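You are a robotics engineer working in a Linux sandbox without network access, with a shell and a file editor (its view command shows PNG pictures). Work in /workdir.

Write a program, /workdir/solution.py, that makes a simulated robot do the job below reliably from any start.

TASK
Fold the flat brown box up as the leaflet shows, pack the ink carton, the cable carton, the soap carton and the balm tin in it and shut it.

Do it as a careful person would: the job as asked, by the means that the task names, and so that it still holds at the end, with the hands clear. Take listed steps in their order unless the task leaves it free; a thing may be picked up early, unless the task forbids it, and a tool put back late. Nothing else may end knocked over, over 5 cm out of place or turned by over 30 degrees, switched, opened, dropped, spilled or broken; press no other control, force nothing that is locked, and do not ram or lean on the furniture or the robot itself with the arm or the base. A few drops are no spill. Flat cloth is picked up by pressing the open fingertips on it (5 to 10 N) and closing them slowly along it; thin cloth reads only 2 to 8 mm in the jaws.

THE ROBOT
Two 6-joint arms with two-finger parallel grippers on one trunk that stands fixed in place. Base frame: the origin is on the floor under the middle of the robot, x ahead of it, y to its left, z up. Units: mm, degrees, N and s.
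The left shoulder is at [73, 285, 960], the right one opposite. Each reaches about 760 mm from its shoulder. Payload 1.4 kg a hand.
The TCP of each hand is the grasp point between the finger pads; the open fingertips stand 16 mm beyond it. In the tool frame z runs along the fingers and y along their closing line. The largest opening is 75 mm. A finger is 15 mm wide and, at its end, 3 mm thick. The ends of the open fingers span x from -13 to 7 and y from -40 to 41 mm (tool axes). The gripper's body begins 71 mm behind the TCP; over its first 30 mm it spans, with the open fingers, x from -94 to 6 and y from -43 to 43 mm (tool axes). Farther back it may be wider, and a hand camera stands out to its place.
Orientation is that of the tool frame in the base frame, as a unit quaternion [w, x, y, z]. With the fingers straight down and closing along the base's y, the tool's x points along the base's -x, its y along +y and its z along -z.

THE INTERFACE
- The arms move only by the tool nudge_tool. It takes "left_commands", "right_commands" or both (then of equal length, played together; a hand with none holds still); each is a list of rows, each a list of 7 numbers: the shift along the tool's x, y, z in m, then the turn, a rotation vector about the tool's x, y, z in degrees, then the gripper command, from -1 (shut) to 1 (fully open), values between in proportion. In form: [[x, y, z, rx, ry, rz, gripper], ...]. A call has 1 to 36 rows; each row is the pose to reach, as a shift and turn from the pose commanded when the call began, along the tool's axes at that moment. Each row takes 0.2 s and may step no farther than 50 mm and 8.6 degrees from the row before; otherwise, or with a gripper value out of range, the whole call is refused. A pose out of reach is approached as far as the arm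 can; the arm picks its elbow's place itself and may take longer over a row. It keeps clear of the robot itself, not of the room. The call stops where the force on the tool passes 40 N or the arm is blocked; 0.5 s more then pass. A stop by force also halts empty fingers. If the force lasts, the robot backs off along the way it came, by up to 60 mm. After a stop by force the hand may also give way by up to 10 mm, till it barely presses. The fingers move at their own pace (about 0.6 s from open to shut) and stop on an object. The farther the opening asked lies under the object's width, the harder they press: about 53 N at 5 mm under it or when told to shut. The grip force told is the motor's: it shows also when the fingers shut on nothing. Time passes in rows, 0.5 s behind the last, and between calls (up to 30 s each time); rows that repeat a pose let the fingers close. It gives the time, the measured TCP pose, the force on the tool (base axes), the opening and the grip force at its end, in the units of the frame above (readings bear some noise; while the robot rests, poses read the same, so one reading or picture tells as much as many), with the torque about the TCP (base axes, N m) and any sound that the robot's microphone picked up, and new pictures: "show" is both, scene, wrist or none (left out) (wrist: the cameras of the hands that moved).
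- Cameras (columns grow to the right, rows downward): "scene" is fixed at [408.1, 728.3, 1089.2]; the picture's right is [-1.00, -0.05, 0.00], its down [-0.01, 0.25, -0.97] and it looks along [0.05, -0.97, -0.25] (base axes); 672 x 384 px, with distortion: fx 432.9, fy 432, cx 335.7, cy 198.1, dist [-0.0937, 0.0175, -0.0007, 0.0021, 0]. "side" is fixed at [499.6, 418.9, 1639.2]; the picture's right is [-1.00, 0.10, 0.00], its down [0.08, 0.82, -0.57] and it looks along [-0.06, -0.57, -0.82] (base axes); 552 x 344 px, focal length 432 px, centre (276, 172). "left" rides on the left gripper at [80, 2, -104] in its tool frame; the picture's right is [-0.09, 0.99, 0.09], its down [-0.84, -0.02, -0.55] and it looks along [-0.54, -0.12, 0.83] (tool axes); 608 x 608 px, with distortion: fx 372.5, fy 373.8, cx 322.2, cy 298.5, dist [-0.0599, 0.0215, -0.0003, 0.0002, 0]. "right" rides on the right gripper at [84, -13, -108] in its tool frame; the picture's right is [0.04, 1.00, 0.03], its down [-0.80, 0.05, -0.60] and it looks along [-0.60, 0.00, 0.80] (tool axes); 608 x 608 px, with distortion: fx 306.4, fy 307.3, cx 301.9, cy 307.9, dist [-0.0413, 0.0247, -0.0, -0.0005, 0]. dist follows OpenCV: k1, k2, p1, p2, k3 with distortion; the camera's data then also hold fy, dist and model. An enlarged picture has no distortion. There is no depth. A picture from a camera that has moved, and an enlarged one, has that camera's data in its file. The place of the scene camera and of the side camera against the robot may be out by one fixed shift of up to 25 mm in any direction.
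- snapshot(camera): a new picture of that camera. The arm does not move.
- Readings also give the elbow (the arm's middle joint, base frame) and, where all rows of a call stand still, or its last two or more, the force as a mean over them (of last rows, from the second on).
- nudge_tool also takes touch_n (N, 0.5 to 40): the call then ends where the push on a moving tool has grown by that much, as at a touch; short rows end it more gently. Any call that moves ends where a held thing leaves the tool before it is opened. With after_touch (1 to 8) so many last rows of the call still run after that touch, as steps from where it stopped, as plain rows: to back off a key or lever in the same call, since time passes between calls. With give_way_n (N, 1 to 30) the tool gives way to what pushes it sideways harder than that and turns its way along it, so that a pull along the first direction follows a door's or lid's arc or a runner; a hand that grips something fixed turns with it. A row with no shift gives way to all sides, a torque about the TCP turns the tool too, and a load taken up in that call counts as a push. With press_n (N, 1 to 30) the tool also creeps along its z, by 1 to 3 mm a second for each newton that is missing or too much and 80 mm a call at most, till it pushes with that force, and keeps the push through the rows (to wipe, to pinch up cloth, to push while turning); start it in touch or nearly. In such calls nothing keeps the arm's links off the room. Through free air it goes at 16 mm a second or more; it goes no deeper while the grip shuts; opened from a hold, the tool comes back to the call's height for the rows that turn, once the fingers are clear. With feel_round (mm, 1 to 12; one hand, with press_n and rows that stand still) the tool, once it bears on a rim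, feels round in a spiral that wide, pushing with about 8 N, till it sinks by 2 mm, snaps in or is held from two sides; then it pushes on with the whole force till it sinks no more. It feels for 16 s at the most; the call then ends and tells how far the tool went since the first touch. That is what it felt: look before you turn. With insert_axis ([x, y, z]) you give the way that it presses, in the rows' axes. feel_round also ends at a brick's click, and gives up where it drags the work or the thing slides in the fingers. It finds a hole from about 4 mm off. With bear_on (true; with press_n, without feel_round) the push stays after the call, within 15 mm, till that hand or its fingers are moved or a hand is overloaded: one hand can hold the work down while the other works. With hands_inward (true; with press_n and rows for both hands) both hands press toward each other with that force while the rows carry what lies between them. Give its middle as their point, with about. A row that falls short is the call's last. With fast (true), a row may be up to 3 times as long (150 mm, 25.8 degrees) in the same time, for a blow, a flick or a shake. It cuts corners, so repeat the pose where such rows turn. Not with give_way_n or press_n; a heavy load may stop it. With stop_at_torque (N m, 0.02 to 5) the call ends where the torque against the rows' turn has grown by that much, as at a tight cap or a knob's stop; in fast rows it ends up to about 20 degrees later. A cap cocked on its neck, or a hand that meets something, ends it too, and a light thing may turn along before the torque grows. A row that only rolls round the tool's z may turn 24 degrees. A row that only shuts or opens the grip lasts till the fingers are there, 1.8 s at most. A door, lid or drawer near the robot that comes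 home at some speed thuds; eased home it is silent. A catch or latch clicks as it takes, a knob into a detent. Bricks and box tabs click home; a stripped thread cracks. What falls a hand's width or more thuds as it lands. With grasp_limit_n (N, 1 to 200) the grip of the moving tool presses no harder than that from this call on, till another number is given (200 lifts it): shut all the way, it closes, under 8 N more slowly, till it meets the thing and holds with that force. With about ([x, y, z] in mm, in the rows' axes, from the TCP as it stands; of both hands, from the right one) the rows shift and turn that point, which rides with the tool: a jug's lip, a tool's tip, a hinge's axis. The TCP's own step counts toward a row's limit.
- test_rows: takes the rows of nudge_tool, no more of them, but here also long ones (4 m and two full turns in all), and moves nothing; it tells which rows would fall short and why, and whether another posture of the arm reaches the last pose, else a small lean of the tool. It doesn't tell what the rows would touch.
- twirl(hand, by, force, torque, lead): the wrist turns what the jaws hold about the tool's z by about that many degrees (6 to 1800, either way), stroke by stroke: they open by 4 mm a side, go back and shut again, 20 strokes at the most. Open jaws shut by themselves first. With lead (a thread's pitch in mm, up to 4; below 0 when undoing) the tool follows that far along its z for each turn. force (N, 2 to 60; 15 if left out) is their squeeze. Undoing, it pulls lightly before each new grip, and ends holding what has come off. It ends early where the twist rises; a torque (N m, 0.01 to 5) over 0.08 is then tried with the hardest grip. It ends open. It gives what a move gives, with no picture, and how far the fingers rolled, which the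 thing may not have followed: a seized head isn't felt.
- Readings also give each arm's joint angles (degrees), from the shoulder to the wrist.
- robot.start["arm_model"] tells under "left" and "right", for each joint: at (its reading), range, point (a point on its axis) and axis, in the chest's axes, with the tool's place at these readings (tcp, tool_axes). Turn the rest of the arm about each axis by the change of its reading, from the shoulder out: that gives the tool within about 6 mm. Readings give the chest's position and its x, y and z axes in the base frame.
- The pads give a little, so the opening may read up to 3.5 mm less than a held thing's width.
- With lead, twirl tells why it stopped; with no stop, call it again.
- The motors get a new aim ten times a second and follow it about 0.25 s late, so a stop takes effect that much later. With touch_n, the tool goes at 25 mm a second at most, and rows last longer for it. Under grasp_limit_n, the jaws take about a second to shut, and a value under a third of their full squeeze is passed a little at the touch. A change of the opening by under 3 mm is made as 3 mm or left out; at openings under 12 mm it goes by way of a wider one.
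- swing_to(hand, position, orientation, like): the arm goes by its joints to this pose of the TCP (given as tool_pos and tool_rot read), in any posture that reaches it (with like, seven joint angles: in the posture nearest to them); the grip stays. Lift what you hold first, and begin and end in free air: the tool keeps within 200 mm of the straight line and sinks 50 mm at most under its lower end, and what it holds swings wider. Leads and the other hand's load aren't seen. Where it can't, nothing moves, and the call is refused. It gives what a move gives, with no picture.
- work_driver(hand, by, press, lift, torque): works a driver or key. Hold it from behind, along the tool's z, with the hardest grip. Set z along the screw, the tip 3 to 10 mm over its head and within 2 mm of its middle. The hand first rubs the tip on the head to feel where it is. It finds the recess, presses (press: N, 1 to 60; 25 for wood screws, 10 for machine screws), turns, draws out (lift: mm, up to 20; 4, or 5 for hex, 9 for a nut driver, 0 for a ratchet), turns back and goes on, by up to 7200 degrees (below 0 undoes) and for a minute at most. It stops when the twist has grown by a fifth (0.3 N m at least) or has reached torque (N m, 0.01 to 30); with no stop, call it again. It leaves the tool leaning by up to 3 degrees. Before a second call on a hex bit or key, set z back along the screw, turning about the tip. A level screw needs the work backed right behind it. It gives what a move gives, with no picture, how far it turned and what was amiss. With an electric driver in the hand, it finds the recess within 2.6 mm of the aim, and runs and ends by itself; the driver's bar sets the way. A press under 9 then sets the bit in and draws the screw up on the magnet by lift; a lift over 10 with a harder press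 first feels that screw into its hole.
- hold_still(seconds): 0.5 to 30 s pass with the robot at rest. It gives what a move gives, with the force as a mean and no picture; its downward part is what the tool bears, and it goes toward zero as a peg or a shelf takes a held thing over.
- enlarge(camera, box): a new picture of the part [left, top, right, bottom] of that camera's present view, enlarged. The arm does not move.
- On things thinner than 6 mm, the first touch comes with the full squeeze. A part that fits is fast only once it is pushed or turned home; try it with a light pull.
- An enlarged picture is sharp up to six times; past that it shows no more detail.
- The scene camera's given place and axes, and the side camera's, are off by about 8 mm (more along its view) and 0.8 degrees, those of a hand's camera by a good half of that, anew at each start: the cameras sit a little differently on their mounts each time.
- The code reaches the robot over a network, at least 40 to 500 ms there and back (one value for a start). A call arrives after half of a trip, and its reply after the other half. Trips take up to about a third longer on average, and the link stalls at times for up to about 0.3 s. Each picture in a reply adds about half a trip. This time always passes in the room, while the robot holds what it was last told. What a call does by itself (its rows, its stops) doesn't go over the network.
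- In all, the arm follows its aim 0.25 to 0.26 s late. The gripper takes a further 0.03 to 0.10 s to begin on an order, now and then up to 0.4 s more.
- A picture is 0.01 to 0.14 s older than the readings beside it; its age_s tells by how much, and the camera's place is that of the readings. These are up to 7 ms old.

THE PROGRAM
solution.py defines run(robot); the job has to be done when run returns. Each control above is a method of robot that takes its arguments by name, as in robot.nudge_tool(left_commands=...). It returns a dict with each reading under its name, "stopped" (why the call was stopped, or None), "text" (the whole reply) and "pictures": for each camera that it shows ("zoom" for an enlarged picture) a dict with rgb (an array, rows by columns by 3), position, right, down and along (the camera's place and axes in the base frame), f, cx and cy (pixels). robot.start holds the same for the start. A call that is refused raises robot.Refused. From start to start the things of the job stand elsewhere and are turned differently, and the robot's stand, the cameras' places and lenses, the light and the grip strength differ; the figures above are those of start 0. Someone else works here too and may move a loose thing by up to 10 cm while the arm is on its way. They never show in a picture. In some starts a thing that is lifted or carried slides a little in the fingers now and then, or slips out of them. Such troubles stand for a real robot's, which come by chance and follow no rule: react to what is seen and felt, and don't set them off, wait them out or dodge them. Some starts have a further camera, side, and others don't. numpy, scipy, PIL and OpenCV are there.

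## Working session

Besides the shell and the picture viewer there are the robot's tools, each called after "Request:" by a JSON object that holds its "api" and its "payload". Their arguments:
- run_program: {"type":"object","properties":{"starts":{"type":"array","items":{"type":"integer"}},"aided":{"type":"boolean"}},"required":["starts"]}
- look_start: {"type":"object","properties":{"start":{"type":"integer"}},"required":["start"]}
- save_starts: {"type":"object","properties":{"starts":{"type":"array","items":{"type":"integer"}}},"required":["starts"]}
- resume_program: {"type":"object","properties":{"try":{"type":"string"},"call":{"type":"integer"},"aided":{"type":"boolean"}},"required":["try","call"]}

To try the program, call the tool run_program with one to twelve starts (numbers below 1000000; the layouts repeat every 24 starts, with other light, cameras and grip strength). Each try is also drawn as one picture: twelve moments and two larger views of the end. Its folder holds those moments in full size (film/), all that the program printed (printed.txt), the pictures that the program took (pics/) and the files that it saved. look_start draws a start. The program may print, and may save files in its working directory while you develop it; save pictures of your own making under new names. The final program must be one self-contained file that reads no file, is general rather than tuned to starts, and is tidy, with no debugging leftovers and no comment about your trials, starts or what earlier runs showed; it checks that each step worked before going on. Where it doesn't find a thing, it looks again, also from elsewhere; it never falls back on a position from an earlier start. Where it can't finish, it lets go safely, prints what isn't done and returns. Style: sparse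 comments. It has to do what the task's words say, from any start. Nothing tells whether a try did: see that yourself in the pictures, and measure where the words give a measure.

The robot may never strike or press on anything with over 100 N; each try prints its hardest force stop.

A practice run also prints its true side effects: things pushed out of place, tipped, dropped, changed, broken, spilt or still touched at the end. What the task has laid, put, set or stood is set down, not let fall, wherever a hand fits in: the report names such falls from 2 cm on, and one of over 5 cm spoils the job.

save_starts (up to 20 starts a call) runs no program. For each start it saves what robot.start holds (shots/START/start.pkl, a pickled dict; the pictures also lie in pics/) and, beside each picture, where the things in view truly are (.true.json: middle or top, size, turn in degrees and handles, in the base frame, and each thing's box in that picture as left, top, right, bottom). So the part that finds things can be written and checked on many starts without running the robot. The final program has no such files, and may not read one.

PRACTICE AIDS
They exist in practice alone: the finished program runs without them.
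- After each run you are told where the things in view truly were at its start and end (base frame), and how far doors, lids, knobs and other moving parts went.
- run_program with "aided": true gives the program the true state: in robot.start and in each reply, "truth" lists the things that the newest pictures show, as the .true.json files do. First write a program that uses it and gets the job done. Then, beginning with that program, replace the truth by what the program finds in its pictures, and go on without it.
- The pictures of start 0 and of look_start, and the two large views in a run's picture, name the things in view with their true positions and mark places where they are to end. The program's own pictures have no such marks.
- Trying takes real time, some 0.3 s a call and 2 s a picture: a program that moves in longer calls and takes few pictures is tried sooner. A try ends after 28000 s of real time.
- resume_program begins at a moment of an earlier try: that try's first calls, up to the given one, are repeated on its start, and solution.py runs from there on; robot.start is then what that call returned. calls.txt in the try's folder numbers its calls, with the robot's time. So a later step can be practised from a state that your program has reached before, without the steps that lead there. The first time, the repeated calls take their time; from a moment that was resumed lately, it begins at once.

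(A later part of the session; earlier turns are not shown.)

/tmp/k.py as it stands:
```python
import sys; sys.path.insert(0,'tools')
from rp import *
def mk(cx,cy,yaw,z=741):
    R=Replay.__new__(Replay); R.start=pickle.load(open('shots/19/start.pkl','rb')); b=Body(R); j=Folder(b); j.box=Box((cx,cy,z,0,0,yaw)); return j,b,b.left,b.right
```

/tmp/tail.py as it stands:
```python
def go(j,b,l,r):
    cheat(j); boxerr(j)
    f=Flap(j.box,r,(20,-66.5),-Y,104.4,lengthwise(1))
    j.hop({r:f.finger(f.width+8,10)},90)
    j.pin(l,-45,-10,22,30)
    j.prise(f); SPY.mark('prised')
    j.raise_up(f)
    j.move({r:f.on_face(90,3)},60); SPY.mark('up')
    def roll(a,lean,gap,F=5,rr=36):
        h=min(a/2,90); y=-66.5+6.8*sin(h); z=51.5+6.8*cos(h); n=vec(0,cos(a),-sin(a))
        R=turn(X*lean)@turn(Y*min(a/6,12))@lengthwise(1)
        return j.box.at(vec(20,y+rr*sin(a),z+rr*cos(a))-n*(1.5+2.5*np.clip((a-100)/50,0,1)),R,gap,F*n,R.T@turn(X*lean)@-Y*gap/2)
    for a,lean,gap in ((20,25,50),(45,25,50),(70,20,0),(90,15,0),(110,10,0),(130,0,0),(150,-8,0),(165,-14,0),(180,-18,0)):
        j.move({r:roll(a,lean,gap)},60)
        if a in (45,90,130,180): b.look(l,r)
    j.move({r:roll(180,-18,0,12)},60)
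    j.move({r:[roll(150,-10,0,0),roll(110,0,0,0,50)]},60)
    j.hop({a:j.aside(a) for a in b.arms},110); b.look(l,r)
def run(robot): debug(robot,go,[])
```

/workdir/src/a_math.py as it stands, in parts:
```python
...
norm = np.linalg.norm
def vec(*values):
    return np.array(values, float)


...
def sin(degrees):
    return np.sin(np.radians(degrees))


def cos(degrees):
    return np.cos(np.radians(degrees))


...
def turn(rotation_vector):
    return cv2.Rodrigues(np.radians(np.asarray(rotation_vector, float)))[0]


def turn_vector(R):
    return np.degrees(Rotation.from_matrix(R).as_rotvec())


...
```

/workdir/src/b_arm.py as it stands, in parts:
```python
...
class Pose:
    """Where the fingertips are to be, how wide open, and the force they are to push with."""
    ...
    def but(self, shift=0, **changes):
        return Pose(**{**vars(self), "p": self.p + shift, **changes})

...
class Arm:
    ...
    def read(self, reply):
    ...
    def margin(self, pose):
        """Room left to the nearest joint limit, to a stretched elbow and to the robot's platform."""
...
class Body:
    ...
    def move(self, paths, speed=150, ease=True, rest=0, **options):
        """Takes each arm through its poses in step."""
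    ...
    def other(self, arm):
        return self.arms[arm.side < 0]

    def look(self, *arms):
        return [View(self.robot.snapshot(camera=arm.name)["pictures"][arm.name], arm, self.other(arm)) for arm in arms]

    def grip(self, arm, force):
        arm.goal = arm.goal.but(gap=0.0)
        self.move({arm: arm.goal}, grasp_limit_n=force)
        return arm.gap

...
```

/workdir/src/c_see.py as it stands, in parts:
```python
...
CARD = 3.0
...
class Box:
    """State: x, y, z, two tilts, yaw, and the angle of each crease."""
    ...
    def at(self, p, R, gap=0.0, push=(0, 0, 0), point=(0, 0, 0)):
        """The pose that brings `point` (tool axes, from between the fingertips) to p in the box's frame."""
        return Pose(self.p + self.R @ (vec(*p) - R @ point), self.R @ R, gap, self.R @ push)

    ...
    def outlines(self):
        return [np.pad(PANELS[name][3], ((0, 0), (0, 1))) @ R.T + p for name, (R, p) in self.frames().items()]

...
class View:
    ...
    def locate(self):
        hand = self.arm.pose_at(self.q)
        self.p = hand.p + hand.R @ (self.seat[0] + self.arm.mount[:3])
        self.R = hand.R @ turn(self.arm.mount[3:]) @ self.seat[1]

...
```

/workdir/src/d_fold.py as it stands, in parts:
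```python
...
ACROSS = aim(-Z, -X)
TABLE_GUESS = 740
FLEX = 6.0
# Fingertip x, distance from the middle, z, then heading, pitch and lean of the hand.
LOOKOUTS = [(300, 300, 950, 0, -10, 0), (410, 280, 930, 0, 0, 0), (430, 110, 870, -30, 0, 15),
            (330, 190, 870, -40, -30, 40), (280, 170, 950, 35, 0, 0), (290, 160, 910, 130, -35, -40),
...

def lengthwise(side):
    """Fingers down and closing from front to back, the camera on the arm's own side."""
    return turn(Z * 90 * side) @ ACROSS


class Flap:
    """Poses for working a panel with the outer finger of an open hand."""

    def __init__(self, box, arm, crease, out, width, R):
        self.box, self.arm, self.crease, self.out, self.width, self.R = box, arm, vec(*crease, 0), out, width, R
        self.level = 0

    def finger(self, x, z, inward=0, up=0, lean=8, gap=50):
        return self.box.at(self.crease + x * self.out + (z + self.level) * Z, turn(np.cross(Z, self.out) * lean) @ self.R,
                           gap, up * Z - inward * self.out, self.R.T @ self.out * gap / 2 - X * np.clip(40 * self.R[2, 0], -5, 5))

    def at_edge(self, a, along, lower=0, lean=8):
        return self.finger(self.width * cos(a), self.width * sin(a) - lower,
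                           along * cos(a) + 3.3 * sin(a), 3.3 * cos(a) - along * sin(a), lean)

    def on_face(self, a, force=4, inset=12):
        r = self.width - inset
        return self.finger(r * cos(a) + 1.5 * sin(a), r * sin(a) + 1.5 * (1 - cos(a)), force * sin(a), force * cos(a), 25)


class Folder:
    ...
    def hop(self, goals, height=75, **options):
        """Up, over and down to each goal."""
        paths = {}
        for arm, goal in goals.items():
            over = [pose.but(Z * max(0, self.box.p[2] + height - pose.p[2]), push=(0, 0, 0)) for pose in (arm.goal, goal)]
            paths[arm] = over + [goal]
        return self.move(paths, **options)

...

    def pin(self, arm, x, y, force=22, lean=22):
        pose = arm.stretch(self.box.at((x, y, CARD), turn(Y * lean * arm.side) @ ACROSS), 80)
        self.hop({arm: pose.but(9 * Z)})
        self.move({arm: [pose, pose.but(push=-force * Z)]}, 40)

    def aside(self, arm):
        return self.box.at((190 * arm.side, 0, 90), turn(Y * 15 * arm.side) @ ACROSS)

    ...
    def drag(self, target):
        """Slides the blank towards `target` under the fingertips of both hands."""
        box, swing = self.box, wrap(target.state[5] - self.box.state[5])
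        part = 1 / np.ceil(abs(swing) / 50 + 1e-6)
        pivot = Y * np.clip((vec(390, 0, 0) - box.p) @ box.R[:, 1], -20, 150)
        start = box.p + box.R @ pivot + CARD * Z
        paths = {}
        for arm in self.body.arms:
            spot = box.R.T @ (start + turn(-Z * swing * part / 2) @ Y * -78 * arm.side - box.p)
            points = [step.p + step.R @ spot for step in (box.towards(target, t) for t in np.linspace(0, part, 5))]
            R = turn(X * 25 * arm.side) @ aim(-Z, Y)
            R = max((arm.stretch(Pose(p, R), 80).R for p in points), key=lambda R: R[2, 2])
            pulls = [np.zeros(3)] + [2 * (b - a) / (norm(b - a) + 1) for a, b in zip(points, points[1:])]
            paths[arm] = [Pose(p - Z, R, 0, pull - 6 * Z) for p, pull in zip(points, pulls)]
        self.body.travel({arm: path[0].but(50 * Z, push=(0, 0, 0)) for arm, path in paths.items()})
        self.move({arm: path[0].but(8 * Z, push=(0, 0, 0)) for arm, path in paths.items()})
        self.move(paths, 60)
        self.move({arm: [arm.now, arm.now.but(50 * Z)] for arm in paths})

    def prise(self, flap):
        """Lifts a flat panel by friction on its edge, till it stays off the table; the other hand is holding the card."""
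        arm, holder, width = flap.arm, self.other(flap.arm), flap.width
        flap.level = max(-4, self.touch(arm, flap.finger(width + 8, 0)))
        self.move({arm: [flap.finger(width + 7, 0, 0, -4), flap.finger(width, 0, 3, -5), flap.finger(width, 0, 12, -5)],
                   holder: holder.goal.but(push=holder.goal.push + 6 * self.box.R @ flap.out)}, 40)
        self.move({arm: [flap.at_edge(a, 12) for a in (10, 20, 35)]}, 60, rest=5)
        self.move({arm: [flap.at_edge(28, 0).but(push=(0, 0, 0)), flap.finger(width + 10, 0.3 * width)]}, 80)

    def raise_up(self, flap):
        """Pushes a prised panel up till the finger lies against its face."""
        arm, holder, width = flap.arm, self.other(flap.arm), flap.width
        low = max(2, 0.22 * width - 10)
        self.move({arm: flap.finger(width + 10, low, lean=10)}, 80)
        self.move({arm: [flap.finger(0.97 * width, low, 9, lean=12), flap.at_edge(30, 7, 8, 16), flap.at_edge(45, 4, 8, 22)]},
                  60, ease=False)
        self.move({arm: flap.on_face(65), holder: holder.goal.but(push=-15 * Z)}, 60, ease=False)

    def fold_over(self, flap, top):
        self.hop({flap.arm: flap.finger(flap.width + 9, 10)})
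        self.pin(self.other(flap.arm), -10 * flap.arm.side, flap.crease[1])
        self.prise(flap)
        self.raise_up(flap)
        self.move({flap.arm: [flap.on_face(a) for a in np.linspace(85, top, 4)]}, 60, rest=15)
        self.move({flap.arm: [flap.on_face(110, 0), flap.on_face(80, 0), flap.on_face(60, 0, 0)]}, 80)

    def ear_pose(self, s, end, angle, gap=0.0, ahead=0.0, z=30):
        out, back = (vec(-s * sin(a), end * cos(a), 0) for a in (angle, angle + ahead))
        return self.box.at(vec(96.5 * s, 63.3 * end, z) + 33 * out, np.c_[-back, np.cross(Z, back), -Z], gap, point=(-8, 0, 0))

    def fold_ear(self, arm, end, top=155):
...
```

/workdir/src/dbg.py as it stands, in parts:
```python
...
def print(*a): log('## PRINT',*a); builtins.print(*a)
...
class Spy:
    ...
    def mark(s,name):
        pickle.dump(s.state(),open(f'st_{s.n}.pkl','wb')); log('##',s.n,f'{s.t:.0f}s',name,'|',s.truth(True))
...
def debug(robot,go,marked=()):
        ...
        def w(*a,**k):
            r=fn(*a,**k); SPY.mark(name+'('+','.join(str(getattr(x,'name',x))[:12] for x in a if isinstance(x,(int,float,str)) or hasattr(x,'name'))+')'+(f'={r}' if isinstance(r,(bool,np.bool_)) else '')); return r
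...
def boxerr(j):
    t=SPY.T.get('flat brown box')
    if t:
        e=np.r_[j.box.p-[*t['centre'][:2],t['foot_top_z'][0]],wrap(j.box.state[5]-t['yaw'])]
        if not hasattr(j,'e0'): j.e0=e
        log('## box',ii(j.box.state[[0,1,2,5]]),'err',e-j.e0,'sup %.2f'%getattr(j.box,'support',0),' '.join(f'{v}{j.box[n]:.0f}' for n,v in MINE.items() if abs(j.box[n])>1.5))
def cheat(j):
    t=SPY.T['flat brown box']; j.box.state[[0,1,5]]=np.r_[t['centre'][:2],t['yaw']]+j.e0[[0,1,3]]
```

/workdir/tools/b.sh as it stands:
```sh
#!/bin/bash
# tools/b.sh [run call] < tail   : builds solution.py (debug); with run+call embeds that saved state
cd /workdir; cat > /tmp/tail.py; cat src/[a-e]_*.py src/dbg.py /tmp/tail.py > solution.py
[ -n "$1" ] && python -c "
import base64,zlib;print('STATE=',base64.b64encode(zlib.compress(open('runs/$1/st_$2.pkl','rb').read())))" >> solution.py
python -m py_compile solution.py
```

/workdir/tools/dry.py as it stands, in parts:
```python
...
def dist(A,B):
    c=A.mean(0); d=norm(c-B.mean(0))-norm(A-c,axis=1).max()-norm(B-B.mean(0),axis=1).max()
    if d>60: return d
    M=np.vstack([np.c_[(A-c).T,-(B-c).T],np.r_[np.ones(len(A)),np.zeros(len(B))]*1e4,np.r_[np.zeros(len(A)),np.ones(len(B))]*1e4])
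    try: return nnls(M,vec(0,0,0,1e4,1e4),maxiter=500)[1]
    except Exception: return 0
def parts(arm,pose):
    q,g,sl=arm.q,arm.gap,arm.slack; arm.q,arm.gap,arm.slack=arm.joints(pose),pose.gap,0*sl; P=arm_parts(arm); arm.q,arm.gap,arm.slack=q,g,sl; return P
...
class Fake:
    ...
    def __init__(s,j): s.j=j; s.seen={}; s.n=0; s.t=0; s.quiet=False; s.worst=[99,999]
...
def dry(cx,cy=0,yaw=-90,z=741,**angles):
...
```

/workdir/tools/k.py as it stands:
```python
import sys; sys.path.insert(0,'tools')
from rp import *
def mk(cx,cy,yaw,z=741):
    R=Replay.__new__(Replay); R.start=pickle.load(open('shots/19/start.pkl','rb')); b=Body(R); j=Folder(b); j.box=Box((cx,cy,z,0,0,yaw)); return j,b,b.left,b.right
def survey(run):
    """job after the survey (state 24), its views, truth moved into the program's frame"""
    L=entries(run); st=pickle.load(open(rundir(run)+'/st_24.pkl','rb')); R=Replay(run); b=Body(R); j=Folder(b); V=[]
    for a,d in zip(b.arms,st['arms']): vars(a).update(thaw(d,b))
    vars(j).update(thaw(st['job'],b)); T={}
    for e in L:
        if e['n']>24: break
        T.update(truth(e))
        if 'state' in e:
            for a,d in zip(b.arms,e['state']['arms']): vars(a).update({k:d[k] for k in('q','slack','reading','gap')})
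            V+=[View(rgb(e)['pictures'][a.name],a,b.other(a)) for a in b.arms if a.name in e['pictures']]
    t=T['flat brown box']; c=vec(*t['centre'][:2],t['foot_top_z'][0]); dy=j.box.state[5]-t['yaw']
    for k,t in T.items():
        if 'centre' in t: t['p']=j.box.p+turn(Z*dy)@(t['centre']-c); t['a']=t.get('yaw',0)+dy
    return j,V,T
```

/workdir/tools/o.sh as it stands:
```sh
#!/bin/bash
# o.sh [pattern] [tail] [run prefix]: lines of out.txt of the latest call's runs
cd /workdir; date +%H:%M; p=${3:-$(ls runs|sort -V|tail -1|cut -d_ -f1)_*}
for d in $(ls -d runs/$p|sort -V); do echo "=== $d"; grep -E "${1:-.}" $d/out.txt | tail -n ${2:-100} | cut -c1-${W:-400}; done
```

```bash
cd /workdir; python - <<'E'
p='/workdir/src/d_fold.py'; s=open(p).read()
s=s.replace('''    def __init__(self, box, arm, crease, out, width, R):
        self.box, self.arm, self.crease, self.out, self.width, self.R = box, arm, vec(*crease, 0), out, width, R
        self.level = 0
''','''    def __init__(self, box, arm, crease, out, width, R, lift):
        self.box, self.arm, self.crease, self.out, self.width, self.R = box, arm, vec(*crease, 0), out, width, R
        self.lift, self.level = lift, 0
''')
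s=s.replace("along * cos(a) + 3.3 * sin(a), 3.3 * cos(a) - along * sin(a), lean)","self.lift * (along * cos(a) + sin(a)), self.lift * (cos(a) - along * sin(a)), lean)")
s=s.replace('''    def on_face(self, a, force=4, inset=12):
        r = self.width - inset
''','''    def on_face(self, a, effort=1.2, inset=12):
        r, force = self.width - inset, effort * self.lift
''')
i=s.index('    def pin('); k=s.index('    def aside(')
s=s[:i]+'''    def pin(self, arm, x, y, R, force=22):
        pose = self.box.at((x * arm.side, y, CARD), R)
        self.hop({arm: pose.but(9 * Z)})
        self.move({arm: [pose, pose.but(push=-force * Z)]}, 40)

'''+s[k:]
s=s.replace('''flap.finger(width, 0, 12, -5)],
                   holder: holder.goal.but(push=holder.goal.push + 6 * self.box.R @ flap.out)}, 40)
        self.move({arm: [flap.at_edge(a, 12) for a in (10, 20, 35)]}, 60, rest=5)''','''flap.finger(width, 0, 3.6 * flap.lift, -5)],
                   holder: holder.goal.but(push=holder.goal.push + 1.8 * flap.lift * self.box.R @ flap.out)}, 40)
        self.move({arm: [flap.at_edge(a, 3.6) for a in (10, 20, 35)]}, 60, rest=5)''')
s=s.replace("flap.finger(0.97 * width, low, 9, lean=12), flap.at_edge(30, 7, 8, 16), flap.at_edge(45, 4, 8, 22)]},\n                  60","flap.finger(0.97 * width, low, 2.7 * flap.lift, lean=12), flap.at_edge(30, 2.1, 8, 16),\n                         flap.at_edge(45, 1.2, 8, 22)]}, 60")
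s=s.replace("        return self.move(paths, **options)","        self.move(paths, **options)")
s=s.replace('''def lengthwise(side):
    """Fingers down and closing from front to back, the camera on the arm's own side."""
    return turn(Z * 90 * side) @ ACROSS
''','''def hand(side, heading=0, lean=0, pitch=0):
    """Fingers down and closing across the box; then the camera turned, and the top tipped, to the arm's side and the front."""
    return turn((pitch, lean * side, 0)) @ turn(Z * heading * side) @ ACROSS
''')
i=s.index('    def fold_over('); k=s.index('    def ear_pose(')
s=s[:i]+'''    def fold_side(self, arm, top=138):
        flap = Flap(self.box, arm, (96.5 * arm.side, 0), X * arm.side, 50, ACROSS, 3.3)
        self.hop({arm: flap.finger(flap.width + 9, 10)})
        self.pin(self.other(arm), 10, 0, hand(-arm.side, lean=22))
        self.prise(flap)
        self.raise_up(flap)
        self.move({arm: [flap.on_face(a) for a in np.linspace(85, top, 4)]}, 60, rest=15)
        self.move({arm: [flap.on_face(110, 0), flap.on_face(80, 0), flap.on_face(60, 0, 0)]}, 80)

'''+s[k:]
s+='''
    def fold_front(self, arm, pin):
        s = arm.side
        flap = Flap(self.box, arm, (FX * s, -66.5), -Y, 104.4, hand(s, 90), 2.4)

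        def roll(a, pitch, gap, finger, force=6):
            R, way = hand(s, 90, min(a / 5, 15), pitch), vec(0, cos(a), -sin(a))
            hinge = vec(FX * s, -66.5, 51.5) + 6.8 * vec(0, sin(min(a, 90)), cos(min(a, 90)))
            return self.box.at(hinge + 34 * vec(0, sin(a), cos(a)) - 2 * way, R, gap, force * way, Y * s * finger * gap / 2)

        self.hop({arm: flap.finger(flap.width + 9, 10)})
        pin()
        self.prise(flap)
        self.raise_up(flap)
        self.move({arm: [flap.on_face(90), roll(25, 25, 50, 1, 5), roll(50, 28, 50, 1), roll(75, 28, 30, 1), roll(75, 28, 0, 1)]}, 60)
        self.move({arm: [roll(75, 0, 0, -1), roll(75, 0, 52, -1)]}, 60)
        self.move({arm: [roll(a, 0, gap, -1) for a, gap in ((95, 52), (120, 44), (140, 34), (155, 26))]}, 60)
        return self.body.grip(arm, 40)
FX=20
'''
open(p,'w').write(s)
E
cat >> tools/dry.py <<'E'
def record(j,arm,fn):
    """poses of arm during fn"""
    F=j.body.robot; out=[]; nt=F.nudge_tool; q=F.quiet; F.quiet=True
    def f(**k): out.extend(F.seen.get(arm,[])); return nt(**k)
    F.nudge_tool=f; fn(); del F.nudge_tool; F.quiet=q
    keep=[out[0]]
    for p in out:
        if norm(p.p-keep[-1].p)>15 or norm(turn_vector(p.R.T@keep[-1].R))>12: keep.append(p)
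    return keep
E
cat > /tmp/t.py <<'E'
import sys; sys.path.insert(0,'tools')
from dry import *
print(hand(1,90))
def search(name,step,boxes,xs,ys,ang):
    J=[]
    for cy in (-30,90):
        j,b,l,r=dry(395,cy,**ang); W=[parts(r,p) for p in record(j,r,lambda:step(j,r))]; J.append((j,l,W))
    O=[]
    for bx in boxes:
        jj=dry(395,90,**{**ang,**bx})[0]; O+=jj.box.outlines()[1:]
    res=[]
    for x,y,h,le,pi in itertools.product(xs,ys,(0,30,60,90),(22,30,38),(-15,0,15)):
        pose=j.box.at((-x,y,3),hand(-1,h,le,pi))
        m=min(l_.margin(j_.box.at((-x,y,z),hand(-1,h,le,pi))) for j_,l_,_ in J for z in(3,75))
        if m<5: continue
        Q=parts(l,pose); c=min(min(dist(q,o) for q in Q[:5] for o in O),min(q[:,2].min() for q in Q[2:])-741-10)
        if c<8: continue
        d=99
        for j_,l_,W in J:
            Q=parts(l_,j_.box.at((-x,y,3),hand(-1,h,le,pi))); d=min(d,min(dist(Q[i],w[k]) for w in W[::2] for i in(0,1,2,3,4,8) for k in(0,1,2,3,4,8)))
        res.append((round(min(c*1.5,d)),round(c),round(d),round(m),x,y,h,le,pi))
    print(name); [print(' ',x) for x in sorted(res)[::-1][:10]]
search('front',lambda j,r:j.fold_front(r,lambda:0),[dict(F=90),dict(F=90,T=45),dict(F=90,T=90),dict(F=60)],(0,15,30,45),(0,15),dict(S=80,e=85))
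search('fear',lambda j,r:j.fold_ear(r,-1,150),[{}],(15,30,45),(-15,0,15),dict(S=80,eFL=85))
search('bear',lambda j,r:j.fold_ear(r,1,150),[{}],(15,30,45),(-30,-15,0),dict(S=80,e=85))
E
time python /tmp/t.py
```

```text
[[ 1. -0.  0.]
 [-0. -1.  0.]
 [ 0.  0. -1.]]
front
  (0, 17, 0, 14, 0, 15, 90, 22, -15)
  (0, 11, 0, 17, 15, 15, 90, 22, -15)
fear
  (17, 14, 17, 17, 15, 15, 30, 30, -15)
  (16, 11, 27, 30, 45, 15, 0, 22, 0)
  (16, 11, 20, 33, 45, 0, 0, 22, 0)
  (15, 14, 15, 31, 15, 15, 0, 30, 0)
  (14, 9, 27, 18, 15, 15, 0, 30, -15)
  (14, 9, 21, 22, 15, 0, 0, 30, -15)
  (13, 9, 13, 25, 15, -15, 0, 30, -15)
  (12, 14, 12, 23, 15, 15, 60, 38, -15)
  (12, 13, 12, 13, 30, 15, 30, 22, -15)
  (12, 12, 12, 29, 30, 15, 0, 22, 0)Traceback (most recent call last):
  File "/tmp/t.py", line 25, in <module>
    search('bear',lambda j,r:j.fold_ear(r,1,150),[{}],(15,30,45),(-30,-15,0),dict(S=80,e=85))
    ~~~~~~^^^^^^^^^^^^^^^^^^^^^^^^^^^^^^^^^^^^^^^^^^^^^^^^^^^^^^^^^^^^^^^^^^^^^^^^^^^^^^^^^^^
  File "/tmp/t.py", line 7, in search
    j,b,l,r=dry(395,cy,**ang); W=[parts(r,p) for p in record(j,r,lambda:step(j,r))]; J.append((j,l,W))
                                                      ~~~~~~^^^^^^^^^^^^^^^^^^^^^^
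  File "/workdir/tools/dry.py", line 62, in record
    F.nudge_tool=f; fn(); del F.nudge_tool; F.quiet=q
                    ~~^^
  File "/tmp/t.py", line 7, in <lambda>
    j,b,l,r=dry(395,cy,**ang); W=[parts(r,p) for p in record(j,r,lambda:step(j,r))]; J.append((j,l,W))
                                                                        ~~~~^^^^^
  File "/tmp/t.py", line 25, in <lambda>
    search('bear',lambda j,r:j.fold_ear(r,1,150),[{}],(15,30,45),(-30,-15,0),dict(S=80,e=85))
                             ~~~~~~~~~~^^^^^^^^^
  File "<string>", line 918, in fold_ear
  File "<string>", line 254, in move
rp.Failed: the right hand cannot reach [ 437. -114.  771.]

real	0m15.622s
user	0m15.636s
sys	0m0.097s
```

```bash
cd /workdir; cat > /tmp/t2.py <<'E'
import sys; sys.path.insert(0,'tools')
from dry import *
import rp
for fx,pin in((20,(0,15,90,22,-15)),(60,(30,10,0,30,0))):
  rp.FX=fx
  j,b,l,r=dry(395,30,S=80,e=85,F=90)
  j.fold_front(r,lambda:j.pin(l,pin[0],pin[1],hand(-1,*pin[2:]))); print()
for cy in(-30,30,90):
  for cx in (360,380,395):
    j,b,l,r=dry(cx,cy)
    print(cx,cy,[[round(a.margin(j.ear_pose(a.side,1,t,z=z))) for t,z in((35,75),(35,30),(120,30),(140,30),(150,30))] for a in(l,r)],[[round(a.margin(j.ear_pose(a.side,-1,t))) for t in(35,150)] for a in(l,r)])
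E
python /tmp/t2.py
```

```text
1 fold_front/hop r:17plat  Rf:I=0
2 pin/hop l:23J3 gap 35 fore-fore 
3 <lambda>/pin l:25J3 gap 35 fore-wrist 
4 prise/<lambda> r:18plat gap 35 fore-fore 
5 fold_front/prise r:19plat l:25J3 gap 31 fore-fore 
6 fold_front/prise r:27plat gap 3 fore-j5 
7 fold_front/prise r:19plat gap 7 fore-j5 
8 fold_front/raise_up r:13plat gap 38 fore-wrist 
9 fold_front/raise_up r:16plat gap 16 fore-j5 
10 fold_front/raise_up r:39J3 l:25J3 gap 0 fore-j5 Rf:I=0
11 fold_front r:36J3 gap 0 body-fB Rf:I=0
12 fold_front r:33J3 gap 0 fore-j5 Rf:I=0
13 fold_front r:36J3 gap 0 fore-j5 Rf:F=2 Rf:T=2 Rf:I=2 Rb:I=0
14 fold_front/grip r:38J3 gap 0 fore-j5 Rf:F=0 Rf:T=0 Rf:I=0 Rb:I=0

1 fold_front/hop r:17plat  Rf:I=5
2 pin/hop l:37J3 gap 29 cam-j5 Lc:I=3 Lf:eBL=0
3 <lambda>/pin l:38J3 gap 37 cam-j5 Lc:I=0 Lb:SL=1 Lf:eBL=0 Lb:eBL=1
4 prise/<lambda> r:18plat gap 33 cam-j5 Lc:I=0 Lb:SL=1 Lf:eBL=0 Lb:eBL=1
5 fold_front/prise r:19plat l:38J3 gap 26 cam-j5 Lc:I=0 Lb:SL=1 Lf:eBL=0 Lb:eBL=1
6 fold_front/prise r:27plat gap 30 cam-j5 Lc:I=0 Lb:SL=1 Lf:eBL=0 Lb:eBL=1
7 fold_front/prise r:19plat gap 36 cam-fB Lc:I=0 Lb:SL=1 Lf:eBL=0 Lb:eBL=1
8 fold_front/raise_up r:13plat gap 44 cam-body Lc:I=0 Lb:SL=1 Lf:eBL=0 Lb:eBL=1
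9 fold_front/raise_up r:16plat gap 37 cam-fB Lc:I=0 Lb:SL=1 Lf:eBL=0 Lb:eBL=1
10 fold_front/raise_up r:44J3 l:38J3  Lc:I=0 Lb:SL=1 Lf:eBL=0 Lb:eBL=1 Rf:I=0
11 fold_front r:42J3  Lc:I=0 Lb:SL=1 Lf:eBL=0 Lb:eBL=1 Rf:I=0
12 fold_front r:38J3  Lc:I=0 Lb:SL=1 Lf:eBL=0 Lb:eBL=1 Rf:I=0
13 fold_front r:41J3 gap 34 body-fB Lc:I=0 Lb:SL=1 Lf:eBL=0 Lb:eBL=1 Rf:F=2 Rf:T=2 Rf:I=2 Rb:I=0 Rf:eFR=0
14 fold_front/grip r:42J3 gap 38 body-body Lc:I=0 Lb:SL=1 Lf:eBL=0 Lb:eBL=1 Rf:F=0 Rf:T=0 Rf:I=0 Rb:I=0 Rf:eFR=0

360 -30 [[13, 16, 30, 20, 9], [22, 24, 33, 13, 2]] [[10, 38], [10, 43]]
380 -30 [[5, 9, 27, 18, 8], [17, 19, 32, 11, 1]] [[27, 35], [20, 41]]
395 -30 [[-99, 0, 25, 17, 6], [12, 15, 31, 10, 0]] [[25, 33], [18, 39]]
360 30 [[22, 24, 33, 13, 2], [13, 16, 30, 20, 9]] [[10, 43], [10, 38]]
380 30 [[17, 19, 32, 11, 1], [5, 9, 27, 18, 8]] [[20, 41], [27, 35]]
395 30 [[12, 15, 31, 10, 0], [-99, 0, 25, 17, 6]] [[18, 39], [25, 33]]
360 90 [[27, 29, 26, 5, -6], [-99, -99, 21, 25, 15]] [[10, 48], [10, 30]]
380 90 [[23, 25, 24, 4, -7], [-99, -99, 17, 23, 13]] [[10, 45], [30, 27]]
395 90 [[19, 22, 23, 3, -8], [-99, -99, 14, 21, 12]] [[8, 43], [30, 25]]
```

```bash
cd /workdir; python - <<'E'
p='/workdir/src/d_fold.py'; s=open(p).read()
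s=s.replace("np.c_[-back, np.cross(Z, back), -Z], gap","np.c_[-back, np.cross(Z, back), -Z] @ turn(-Y * TILT), gap")
s=s.replace("104.4, hand(s, 90), 2.4)","104.4, hand(s, 90, FL), 2.4)").replace("hand(s, 90, min(a / 5, 15), pitch)","turn(X * pitch) @ hand(s, 90, FL)").replace("FX=20","FX=20;FL=15;TILT=12")
open(p,'w').write(s)
E
cat > /tmp/t2.py <<'E'
import sys; sys.path.insert(0,'tools')
from dry import *
import rp
for rp.TILT in(0,8,14,20):
  for cx,cy in ((388,0),(388,35),(410,0),(410,35)):
    j,b,l,r=dry(cx,cy)
    print(rp.TILT,cx,cy,[[round(a.margin(j.ear_pose(a.side,1,t,z=z))) for t,z in((35,75),(35,30),(120,30),(140,30),(150,30))] for a in(l,r)],[[round(a.margin(j.ear_pose(a.side,-1,t))) for t in(35,150)] for a in(l,r)])
E
python /tmp/t2.py
cat > tools/pins.py <<'E'
import sys; sys.path.insert(0,'tools')
from dry import *
import rp
def search(name,step,boxes,xs,ys,ang,hs=(0,30,60,90),n=6):
    J=[]
    for cy in (-20,30):
        j,b,l,r=dry(395,cy,**ang); W=[parts(r,p) for p in record(j,r,lambda:step(j,r))]; J.append((j,l,W))
    O=[]
    for bx in boxes:
        jj=dry(395,30,**{**ang,**bx})[0]; O+=jj.box.outlines()[1:]
    res=[]
    for x,y,h,le,pi in itertools.product(xs,ys,hs,(15,22,30,38),(-25,-12,0,12,25)):
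        pose=j.box.at((-x,y,3),hand(-1,h,le,pi))
        m=min(l_.margin(j_.box.at((-x,y,z),hand(-1,h,le,pi))) for j_,l_,_ in J for z in(3,75))
        if m<5: continue
        Q=parts(l,pose); c=min(min(dist(q,o) for q in Q[:5] for o in O),min(q[:,2].min() for q in Q[2:])-741-10)
        if c<10: continue
        d=99
        for j_,l_,W in J:
            Q=parts(l_,j_.box.at((-x,y,3),hand(-1,h,le,pi))); d=min(d,min(dist(Q[i],w[k]) for w in W[::2] for i in(0,1,2,3,4,6,8) for k in(0,1,2,3,4,6,8)))
        res.append((round(min(c*1.5,d)),round(c),round(d),round(m),'|',x,y,h,le,pi))
    print(name); [print(' ',*x) for x in sorted(res)[::-1][:n]]
E
cat > /tmp/t.py <<'E'
import sys; sys.path.insert(0,'tools')
from pins import *
rp.TILT=14
for rp.FX,rp.FL in((25,20),(55,15)):
  search('front',lambda j,r:j.fold_front(r,lambda:0),[dict(F=90),dict(F=90,T=45),dict(F=90,T=90),dict(F=60)],(0,15,30,45),(5,20,35),dict(S=80,e=85),(45,70,90))
search('fear',lambda j,r:j.fold_ear(r,-1,150),[{}],(15,30,45),(-15,0,15),dict(S=80,eFL=85))
search('bear',lambda j,r:j.fold_ear(r,1,140),[{}],(15,30,45),(-30,-15,0),dict(S=80,e=85))
E
time python /tmp/t.py
```

```text
0 388 0 [[9, 13, 30, 14, 4], [9, 13, 30, 14, 4]] [[22, 37], [22, 37]]
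0 388 35 [[15, 18, 31, 10, -1], [-99, 4, 25, 18, 7]] [[18, 40], [26, 33]]
0 410 0 [[-99, 2, 26, 13, 2], [-99, 2, 26, 13, 2]] [[20, 34], [20, 34]]
0 410 35 [[7, 11, 29, 9, -2], [-99, -99, 21, 16, 6]] [[15, 37], [23, 30]]
8 388 0 [[21, 23, 30, 11, 0], [21, 23, 30, 11, 0]] [[18, 43], [18, 43]]
8 388 35 [[25, 27, 27, 7, -4], [16, 19, 26, 15, 4]] [[13, 46], [22, 39]]
8 410 0 [[15, 18, 26, 9, -1], [15, 18, 26, 9, -1]] [[15, 40], [15, 40]]
8 410 35 [[20, 22, 26, 5, -5], [9, 12, 22, 13, 2]] [[10, 43], [19, 37]]
14 388 0 [[27, 29, 29, 8, -3], [27, 29, 29, 8, -3]] [[14, 47], [14, 47]]
14 388 35 [[30, 32, 24, 4, -7], [23, 25, 27, 12, 1]] [[9, 49], [19, 43]]
14 410 0 [[23, 25, 26, 6, -4], [23, 25, 26, 6, -4]] [[12, 44], [12, 44]]
14 410 35 [[26, 28, 23, 2, -8], [18, 21, 22, 10, 0]] [[7, 47], [16, 41]]
20 388 0 [[32, 34, 26, 5, -6], [32, 34, 26, 5, -6]] [[10, 48], [10, 48]]
20 388 35 [[35, 37, 22, 0, -10], [29, 31, 27, 9, -2]] [[5, 47], [15, 47]]
20 410 0 [[29, 30, 25, 3, -7], [29, 30, 25, 3, -7]] [[8, 48], [8, 48]]
20 410 35 [[31, 33, 20, -1, -11], [25, 27, 22, 7, -3]] [[3, 51], [13, 45]]
front
  5 10 5 28 | 45 35 70 22 0
  3 11 3 28 | 30 20 45 22 0
  1 11 1 24 | 45 20 90 22 -12
  0 21 0 11 | 0 20 90 15 -12
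  0 20 0 26 | 0 35 90 22 0
  0 20 0 21 | 0 35 90 15 0
front
  16 10 17 28 | 45 35 70 22 0
  12 11 12 28 | 30 20 45 22 0
  9 11 9 24 | 45 20 90 22 -12
  7 12 7 16 | 45 20 70 15 -12
  3 13 3 27 | 30 35 70 22 0
  2 10 2 23 | 0 20 90 30 -12
fear
  35 23 37 16 | 15 15 30 22 -12
  34 23 34 13 | 30 15 30 15 -12
  31 21 31 21 | 15 0 0 22 -12
  30 23 30 26 | 30 15 0 15 0
  30 20 30 11 | 15 0 60 30 -25
  29 27 29 20 | 15 0 30 22 -12
bear
  21 14 23 42 | 45 -30 0 15 12
  21 14 22 40 | 45 -15 0 15 12
  19 13 19 46 | 15 -30 0 30 12
  16 11 20 46 | 45 -30 90 38 0
  16 11 20 44 | 30 -30 0 22 12
  16 11 19 42 | 30 -15 0 22 12
real	1m2.270s
user	1m2.060s
sys	0m0.139s
```

```bash
cd /workdir; python - <<'E'
p='/workdir/src/d_fold.py'; s=open(p).read()
i=s.index('    def ear_pose(')
s=s[:i]+'''    def fold_ear(self, arm, end):
        s = arm.side

        def pose(angle, gap=0.0, ahead=0.0, z=30):
            out, back = (vec(-s * sin(a), end * cos(a), 0) for a in (angle, angle + ahead))
            R = np.c_[-back, np.cross(Z, back), -Z] @ turn(-Y * 8)
            return self.box.at(vec(96.5 * s, 63.3 * end, z) + 33 * out, R, gap, point=(-10, 0, 0))

        top = max(a for a in range(120, 153, 2) if a == 120 or arm.margin(pose(a)) > 1)
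        self.pin(self.other(arm), *((38, -20, hand(-s, 0, 19, 12)) if end > 0 else (20, 0, hand(-s, 10, 20, -12))), 15)
        self.hop({arm: pose(-20, 55, 55)})
        self.move({arm: pose(35, 8)}, 60)
        self.body.grip(arm, 25)
        self.move({arm: [pose(a) for a in np.linspace(35, top, 9)]}, rest=15)
        self.move({arm: [pose(a) for a in np.linspace(top, 90, 5)]})
        self.move({arm: [pose(90, 25), pose(90, 25, z=70)]}, 80, grasp_limit_n=200)
        self.box["ear", s, end] = REST * top
        self.hop({arm: self.aside(arm)})

    def fold_front(self, arm):
        s = arm.side
        flap = Flap(self.box, arm, (20 * s, -66.5), -Y, 104.4, hand(s, 90, 20), 2.4)

        def roll(a, pitch, gap, finger, force=5.5):
            R, way = turn(X * pitch) @ flap.R, vec(0, cos(a), -sin(a))
            hinge = flap.crease + 51.5 * Z + 6.8 * vec(0, sin(min(a, 90)), cos(min(a, 90)))
            return self.box.at(hinge + 36 * vec(0, sin(a), cos(a)) - 2 * way, R, gap, force * way, (4, s * finger * gap / 2, 0))

        self.hop({arm: flap.finger(flap.width + 9, 10)})
        self.pin(self.other(arm), 45, 33, hand(-s, 70, 22), 26)
        self.prise(flap)
        flap.crease[0] = 54 * s
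        self.raise_up(flap)
        self.move({arm: [flap.on_face(90), roll(25, 25, 50, 1, 5), roll(50, 28, 50, 1), roll(75, 28, 30, 1), roll(75, 28, 0, 1)]}, 60)
        self.move({arm: [roll(75, 0, 0, -1), roll(75, 0, 52, -1)]}, 60)
        self.move({arm: [roll(a, 0, gap, -1) for a, gap in ((95, 52), (120, 45), (140, 35), (155, 26))]}, 60)
        return self.body.grip(arm, 40)
'''
s=s.replace("FLEX = 6.0\n","FLEX = 6.0\nREST = 0.57\n")
s=s.replace('''        arm, holder, width = flap.arm, self.other(flap.arm), flap.width
        low''','''        arm, width = flap.arm, flap.width
        low''')
s=s.replace('''flap.at_edge(45, 1.2, 8, 22)]}, 60, ease=False)
        self.move({arm: flap.on_face(65), holder: holder.goal.but(push=-15 * Z)}, 60, ease=False)''','''flap.at_edge(45, 1.2, 8, 22), flap.on_face(65)]}, 60, ease=False)''')
s=s.replace('''flap.on_face(60, 0, 0)]}, 80)
''','''flap.on_face(60, 0, 0)]}, 80)
        self.box["side", arm.side] = REST * top
''')
s=s.replace("[2 * (b - a) / (norm(b - a) + 1)","[2.6 * (b - a) / (norm(b - a) + 0.5)").replace("Pose(p - Z, R, 0, pull - 6 * Z)","Pose(p - Z, R, 0, pull - 5 * Z)")
open(p,'w').write(s)
E
cat > /tmp/t2.py <<'E'
import sys; sys.path.insert(0,'tools')
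from dry import *
j,b,l,r=dry(392,10)
for arm in (l,r):
    j.hop({a:j.aside(a) for a in b.arms}); j.fold_side(arm)
for arm in (r,l):
    j.hop({a:j.aside(a) for a in b.arms})
    for end in (1,-1): j.fold_ear(arm,end)
j.hop({a:j.aside(a) for a in b.arms})
j.fold_front(r)
E
python /tmp/t2.py | grep -E 'gap|=|:[0-9]J'
```

```text
5 prise/<lambda> l:39J3  Lf:SL=7
6 fold_side/prise l:38J3 r:34J3  Lf:SL=0
7 fold_side/prise l:37J3  Lf:SL=4
10 fold_side/raise_up l:39J3  Lf:SL=2
11 fold_side l:38J3 gap 27 fB-body 
12 fold_side l:39J3 gap 37 fB-body 
17 prise/<lambda> r:38J3  Rf:SR=7
18 fold_side/prise r:37J3 l:35J3  Rf:SR=0
19 fold_side/prise r:36J3  Rf:SR=4
22 fold_side/raise_up r:38J3  Rf:SR=2
23 fold_side r:37J3 gap 27 body-fA 
24 fold_side r:38J3 gap 37 body-fA 
29 fold_ear r:22J3  Rf:eBR=2
31 fold_ear r:3J6 gap 13 body-body 
32 fold_ear r:9J6 gap 13 body-body 
33 fold_ear r:23J3 gap 16 body-fA 
34 fold_ear/hop r:24J3 gap 29 j5-fA 
38 fold_ear r:16J6  Rf:eFR=2
40 fold_ear r:24J6 gap 22 body-body 
41 fold_ear r:42J3 gap 21 body-fB 
42 fold_ear r:42J3 gap 31 fore-j5 
43 fold_ear/hop r:39J3 gap 34 fore-j5 
48 fold_ear l:24J3  Lf:eBL=2
50 fold_ear l:3J6 gap 13 body-body 
51 fold_ear l:9J6 gap 13 body-body 
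52 fold_ear l:26J3 gap 16 fB-body 
53 fold_ear/hop l:26J3 gap 27 fB-j5 
54 pin/hop r:22J3  Rf:eBR=0 Rb:eBR=6
55 fold_ear/pin r:24J3  Rf:eBR=0 Rb:eBR=0
56 fold_ear/hop l:12J6  Rf:eBR=0 Rb:eBR=0
57 fold_ear l:13J6  Lf:eFL=2 Rf:eBR=0 Rb:eBR=0
58 fold_ear/grip l:16J6  Rf:eBR=0 Rb:eBR=0
59 fold_ear l:22J6 gap 22 body-body Rf:eBR=0 Rb:eBR=0
60 fold_ear l:43J3 gap 21 fA-body Rf:eBR=0 Rb:eBR=0
61 fold_ear l:44J3 gap 32 body-body Rf:eBR=0 Rb:eBR=0
62 fold_ear/hop l:39J3 gap 35 j5-fore Rf:eBR=0 Rb:eBR=0
63 hop l:39J3 r:22J3  Rf:eBR=2
67 prise/<lambda> r:14plat  Rf:I=5 Rf:T=8
68 fold_front/prise r:15plat l:34J3  Rf:T=7 Rf:I=0 Rf:F=7
73 fold_front r:43plat gap 26 body-fB 
74 fold_front r:41J3 gap 22 j5-j5 
75 fold_front r:44J3 gap 22 body-fB Rf:eFR=0
76 fold_front/grip r:46J3 gap 28 body-body Rf:eFR=0
```

```bash
cd /workdir; tools/b.sh 020_start19 24 <<'E'
def go(j,b,l,r):
    boxerr(j)
    T=Box((392,28,j.box.p[2],0,0,-90))
    j.drag(T); j.locate(); boxerr(j)
    for arm in (l,r):
        j.hop({a:j.aside(a) for a in b.arms}); j.fold_side(arm)
    for end in (-1,1):
      for arm in (l,r):
        j.hop({a:j.aside(a) for a in b.arms}); cheat(j); j.fold_ear(arm,end)
    j.hop({a:j.aside(a) for a in b.arms}); cheat(j); SPY.mark('ears')
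    j.fold_front(r)
    j.move({r:r.goal.but(gap=30,push=(0,0,0))},grasp_limit_n=200)
    j.hop({a:j.aside(a) for a in b.arms},110)
def run(robot): debug(robot,go,['fold_side','fold_ear','fold_front'])
E
```

```text
(no output)
```

Request:
{"api": "resume_program", "payload": {"try": "020_start19", "call": 24, "aided": true}}

```text
start 19: the program ran to its end; ended at 288 s after 87 calls; force stops 1, the hardest at 50 N; side effects: flat box is still touched; flat box roll is still touched; flat box inner is still touched; picture: runs/028_start19/film.png
truly, at the start (base frame, mm): flat brown box middle [431.0, 29.0, 742.0], turned -87.0 degrees; ink carton middle [458.0, 304.0, 750.0], turned -101.0 degrees; flat brown box inside top [433.0, 30.0, 744.0], turned -87.0 degrees; cable carton middle [485.0, -168.0, 749.0], turned -94.0 degrees; soap carton middle [331.0, 285.0, 750.0], turned -9.0 degrees; balm tin middle [356.0, -170.0, 750.0], turned -111.0 degrees; flat brown box right front ear middle [345.0, -96.0, 742.0], turned to -0.0 degrees (shut 90.0, open 0.0); flat brown box left front ear middle [333.0, 146.0, 742.0], turned to -0.0 degrees (shut 90.0, open 0.0); flat brown box inner wall middle [283.0, 22.0, 742.0], turned to -0.0 degrees (shut 90.0, open 0.0); flat brown box wall top middle [311.0, 24.0, 742.0], turned to -0.0 degrees (shut 90.0, open 0.0); flat brown box front wall middle [339.0, 25.0, 742.0], turned to -0.0 degrees (shut 90.0, open 0.0); flat brown box left side middle [425.0, 151.0, 742.0], turned to 0.0 degrees (shut 90.0, open 0.0); flat brown box right side middle [437.0, -92.0, 742.0], turned to 0.0 degrees (shut 90.0, open 0.0); flat brown box left back ear middle [516.0, 155.0, 742.0], turned to 0.0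 degrees (shut 90.0, open 0.0); flat brown box right back ear middle [528.0, -87.0, 742.0], turned to 0.0 degrees (shut 90.0, open 0.0); flat brown box back wall middle [523.0, 34.0, 742.0], turned to -0.0 degrees (shut 90.0, open 0.0)
truly, at the end (base frame, mm): flat brown box middle [405.0, 26.0, 742.0], turned -88.0 degrees; ink carton middle [458.0, 304.0, 750.0], turned -101.0 degrees; flat brown box inside top [407.0, 26.0, 744.0], turned -88.0 degrees; cable carton middle [485.0, -168.0, 749.0], turned -94.0 degrees; soap carton middle [331.0, 285.0, 750.0], turned -9.0 degrees; balm tin middle [356.0, -170.0, 750.0], turned -111.0 degrees; flat brown box left back ear middle [470.0, 102.0, 772.0], turned to 82.8 degrees (shut 90.0, open 0.0); flat brown box right front ear middle [358.0, -50.0, 772.0], turned to 116.8 degrees (shut 90.0, open 0.0); flat brown box left side middle [402.0, 127.0, 767.0], turned to 80.1 degrees (shut 90.0, open 0.0); flat brown box inner wall middle [372.0, 25.0, 798.0], turned to 38.0 degrees (shut 90.0, open 0.0); flat brown box wall top middle [345.0, 24.0, 795.0], turned to 45.1 degrees (shut 90.0, open 0.0); flat brown box right side middle [409.0, -74.0, 767.0], turned to 80.1 degrees (shut 90.0, open 0.0); flat brown box front wall middle [341.0, 24.0, 768.0], turned to 93.9 degrees (shut 90.0, open 0.0); flat brown box back wall middle [497.0, 29.0, 742.0], turned to 0.0 degrees (shut 90.0, open 0.0); flat brown box left front ear middle [353.0, 100.0, 772.0], turned to 116.6 degrees (shut 90.0, open 0.0); flat brown box right back ear middle [474.0, -45.0, 772.0], turned to 83.2 degrees (shut 90.0, open 0.0)
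truly, parts that move: flat brown box right front ear turns from 90 (shut) to 0 (open) degrees: -0 at the start, -4.5 to 151.6 on the way, 116.8 at the end; flat brown box left front ear turns from 90 (shut) to 0 (open) degrees: -0 at the start, -2.9 to 151.6 on the way, 116.6 at the end; flat brown box inner wall turns from 90 (shut) to 0 (open) degrees: -0 at the start, -0.2 to 38.2 on the way, 38 at the end; flat brown box wall top turns from 90 (shut) to 0 (open) degrees: -0 at the start, -0.1 to 57.5 on the way, 45.1 at the end; flat brown box front wall turns from 90 (shut) to 0 (open) degrees: -0 at the start, -0 to 94.5 on the way, 93.9 at the end; flat brown box left side turns from 90 (shut) to 0 (open) degrees: 0 at the start, 0 to 135.9 on the way, 80.1 at the end; flat brown box right side turns from 90 (shut) to 0 (open) degrees: 0 at the start, 0 to 136.7 on the way, 80.1 at the end; flat brown box left back ear turns from 90 (shut) to 0 (open) degrees: 0 at the start, -2.8 to 146.3 on the way, 82.8 at the end
exception
```

```bash
cd /workdir; tools/o.sh '^##' 30; tools/o.sh '^[0-9]' 17 | sed 's/eBL.*eBR[0-9]*//'
```

```text
09:37
=== runs/028_start19
## box 431,30,741,-87 err [0. 0. 0. 0.] sup 0.00 
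## box 400,29,741,-89 err [-1.7 -0.6  0.  -0.3] sup 0.94 
## 44 78s fold_side(left) | 401,29,742,-88,0 SL77
## 57 112s fold_side(right) | 401,28,742,-88,0 SL77 SR77
## 67 149s fold_ear(left,-1) | 403,28,742,-88,0 SL77 SR77 eFL86
## 77 186s fold_ear(right,-1) | 404,26,742,-88,0 SL77 SR77 eFL86 eFR86
## 87 218s fold_ear(left,1) | 406,27,742,-88,0 SL77 SR77 eFL86 eFR86 eBL83
## 97 250s fold_ear(right,1) | 405,25,742,-88,0 SL77 SR78 eFL86 eFR86 eBL83 eBR83
## 98 253s ears | 405,26,743,-89,0 SL77 SR78 eFL86 eFR86 eBL83 eBR83
## > 111 fold_front stopped in row 4 (right hand): the force on the tool passed its limit at 50 N (the readings are from after the stop); the commande
## EXC <run_path>.Failed: a move was cut short: stopped in row 4 (right hand): the force on the tool passed its limit at 50 N (the readings are from after the stop); the commanded pose is now the measured one [('go', 1037), ('w', 1013), ('fold_front', 944), ('move', 262)]
## 111 287s end | 405,26,742,-88,0 SL80 SR80 eFL117 eFR117 eBL83 eBR83 F94 T45 I38
09:37
=== runs/028_start19
95 fold_ear R 73,66,30 d 0,3,1 f 0,0,-2 g2 | 405,25,742,-88,0 SL77 SR90 eFL86 eFR86 
96 fold_ear R 75,64,69 d 1,0,0 f 0,0,-1 g25 | 405,25,742,-88,0 SL77 SR78 eFL86 eFR86 
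97 fold_ear/hop R 190,0,89 d 0,0,-1 f 0,0,1 g0 | 405,25,742,-88,0 SL77 SR78 eFL86 eFR86 
98 hop L -190,-2,88 d 0,-2,-2 f -1,1,4 g0 R 190,0,88 d 0,0,-2 f 0,0,2 g0 | 405,26,743,-89,0 SL77 SR78 eFL86 eFR86 
99 fold_front/hop R 17,-156,14 d 2,-1,-2 f 1,-1,5 g50 | 405,26,743,-89,0 SL77 SR78 eFL86 eFR86 
100 pin/hop L -47,34,11 d -2,1,-1 f 0,0,2 g0 | 405,26,743,-89,0 SL77 eFL86 eFR86 
101 fold_front/pin L -51,30,-2 d -6,-3,-5 f -1,1,-17 g0 | 405,26,742,-89,0 SL77 eFL86 eFR86 
102 prise/touch R 18,-156,1 d 2,-2,2 f -1,1,-4 g50 | 405,26,742,-89,0 SL77 eFL86 eFR86 
103 prise/touch R 18,-156,0 d 3,-1,4 f -4,3,-16 g50 | 405,26,742,-89,0 SL77 eFL86 eFR86 
104 fold_front/prise L -52,26,-4 d -7,-7,-7 f -2,-3,-13 g0 R 20,-141,2 d 4,5,0 f 1,6,1 g51 | 405,26,742,-89,0 SL77 eFL86 eFR86 
105 fold_front/prise R 19,-118,62 d 3,9,0 f 1,4,4 g51 | 405,26,742,-88,0 SL77 SR78 eFL86 eFR86  F20 T17 I14
106 fold_front/prise R 17,-156,32 d 2,0,-1 f 1,-1,6 g50 | 405,26,742,-88,0 SL77 eFL86 eFR86  F5 T4
107 fold_front/raise_up R 50,-157,17 d 0,0,1 f -1,1,-2 g50 | 405,26,742,-88,0 SL77 eFL86 eFR86  F5 T4
108 fold_front/raise_up R 47,-82,97 d -2,3,3 f 0,2,0 g50 | 405,26,742,-88,0 SL77 SR77 eFL86 eFR86  F54 T14 I8
109 fold_front R 50,-22,69 d 0,5,3 f 0,-2,-3 g0 | 405,26,742,-88,0 SL78 SR78 eFL115 eFR115  F94 T54 I14
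110 fold_front R 50,-44,66 d 0,7,0 f 0,0,-3 g52 | 405,26,742,-88,0 SL79 SR79 eFL116 eFR116  F94 T58 I14
111 fold_front R 49,-39,58 d -1,17,37 f -19,5,-85 g33 | 405,26,742,-88,0 SL80 SR80 eFL117 eFR117  F94 T45 I38
```

```bash
cd /workdir
sed -i 's/def fold_side(self, arm, top=138)/def fold_side(self, arm, top=159)/; s/self.pin(self.other(arm), 10, 0, hand(-arm.side, lean=22))/self.pin(self.other(arm), 25, 0, hand(-arm.side, lean=22))/; s/range(120, 153, 2)/range(120, 147, 2)/' src/d_fold.py
tools/b.sh 020_start19 24 <<'E'
def go(j,b,l,r):
    boxerr(j)
    T=Box((385,28,j.box.p[2],0,0,-90))
    j.drag(T); j.locate(); boxerr(j)
    for arm in (l,r):
        j.hop({a:j.aside(a) for a in b.arms}); j.fold_side(arm)
    for end in (-1,1):
      for arm in (l,r):
        j.hop({a:j.aside(a) for a in b.arms}); cheat(j); b.look(l,r); j.fold_ear(arm,end)
    j.hop({a:j.aside(a) for a in b.arms}); cheat(j); SPY.mark('ears')
    j.fold_front(r)
    j.move({r:r.goal.but(gap=30,push=(0,0,0))},grasp_limit_n=200)
    j.hop({a:j.aside(a) for a in b.arms},110); b.look(l,r)
def run(robot): debug(robot,go,['fold_side','fold_ear','fold_front'])
E
```

```text
(no output)
```

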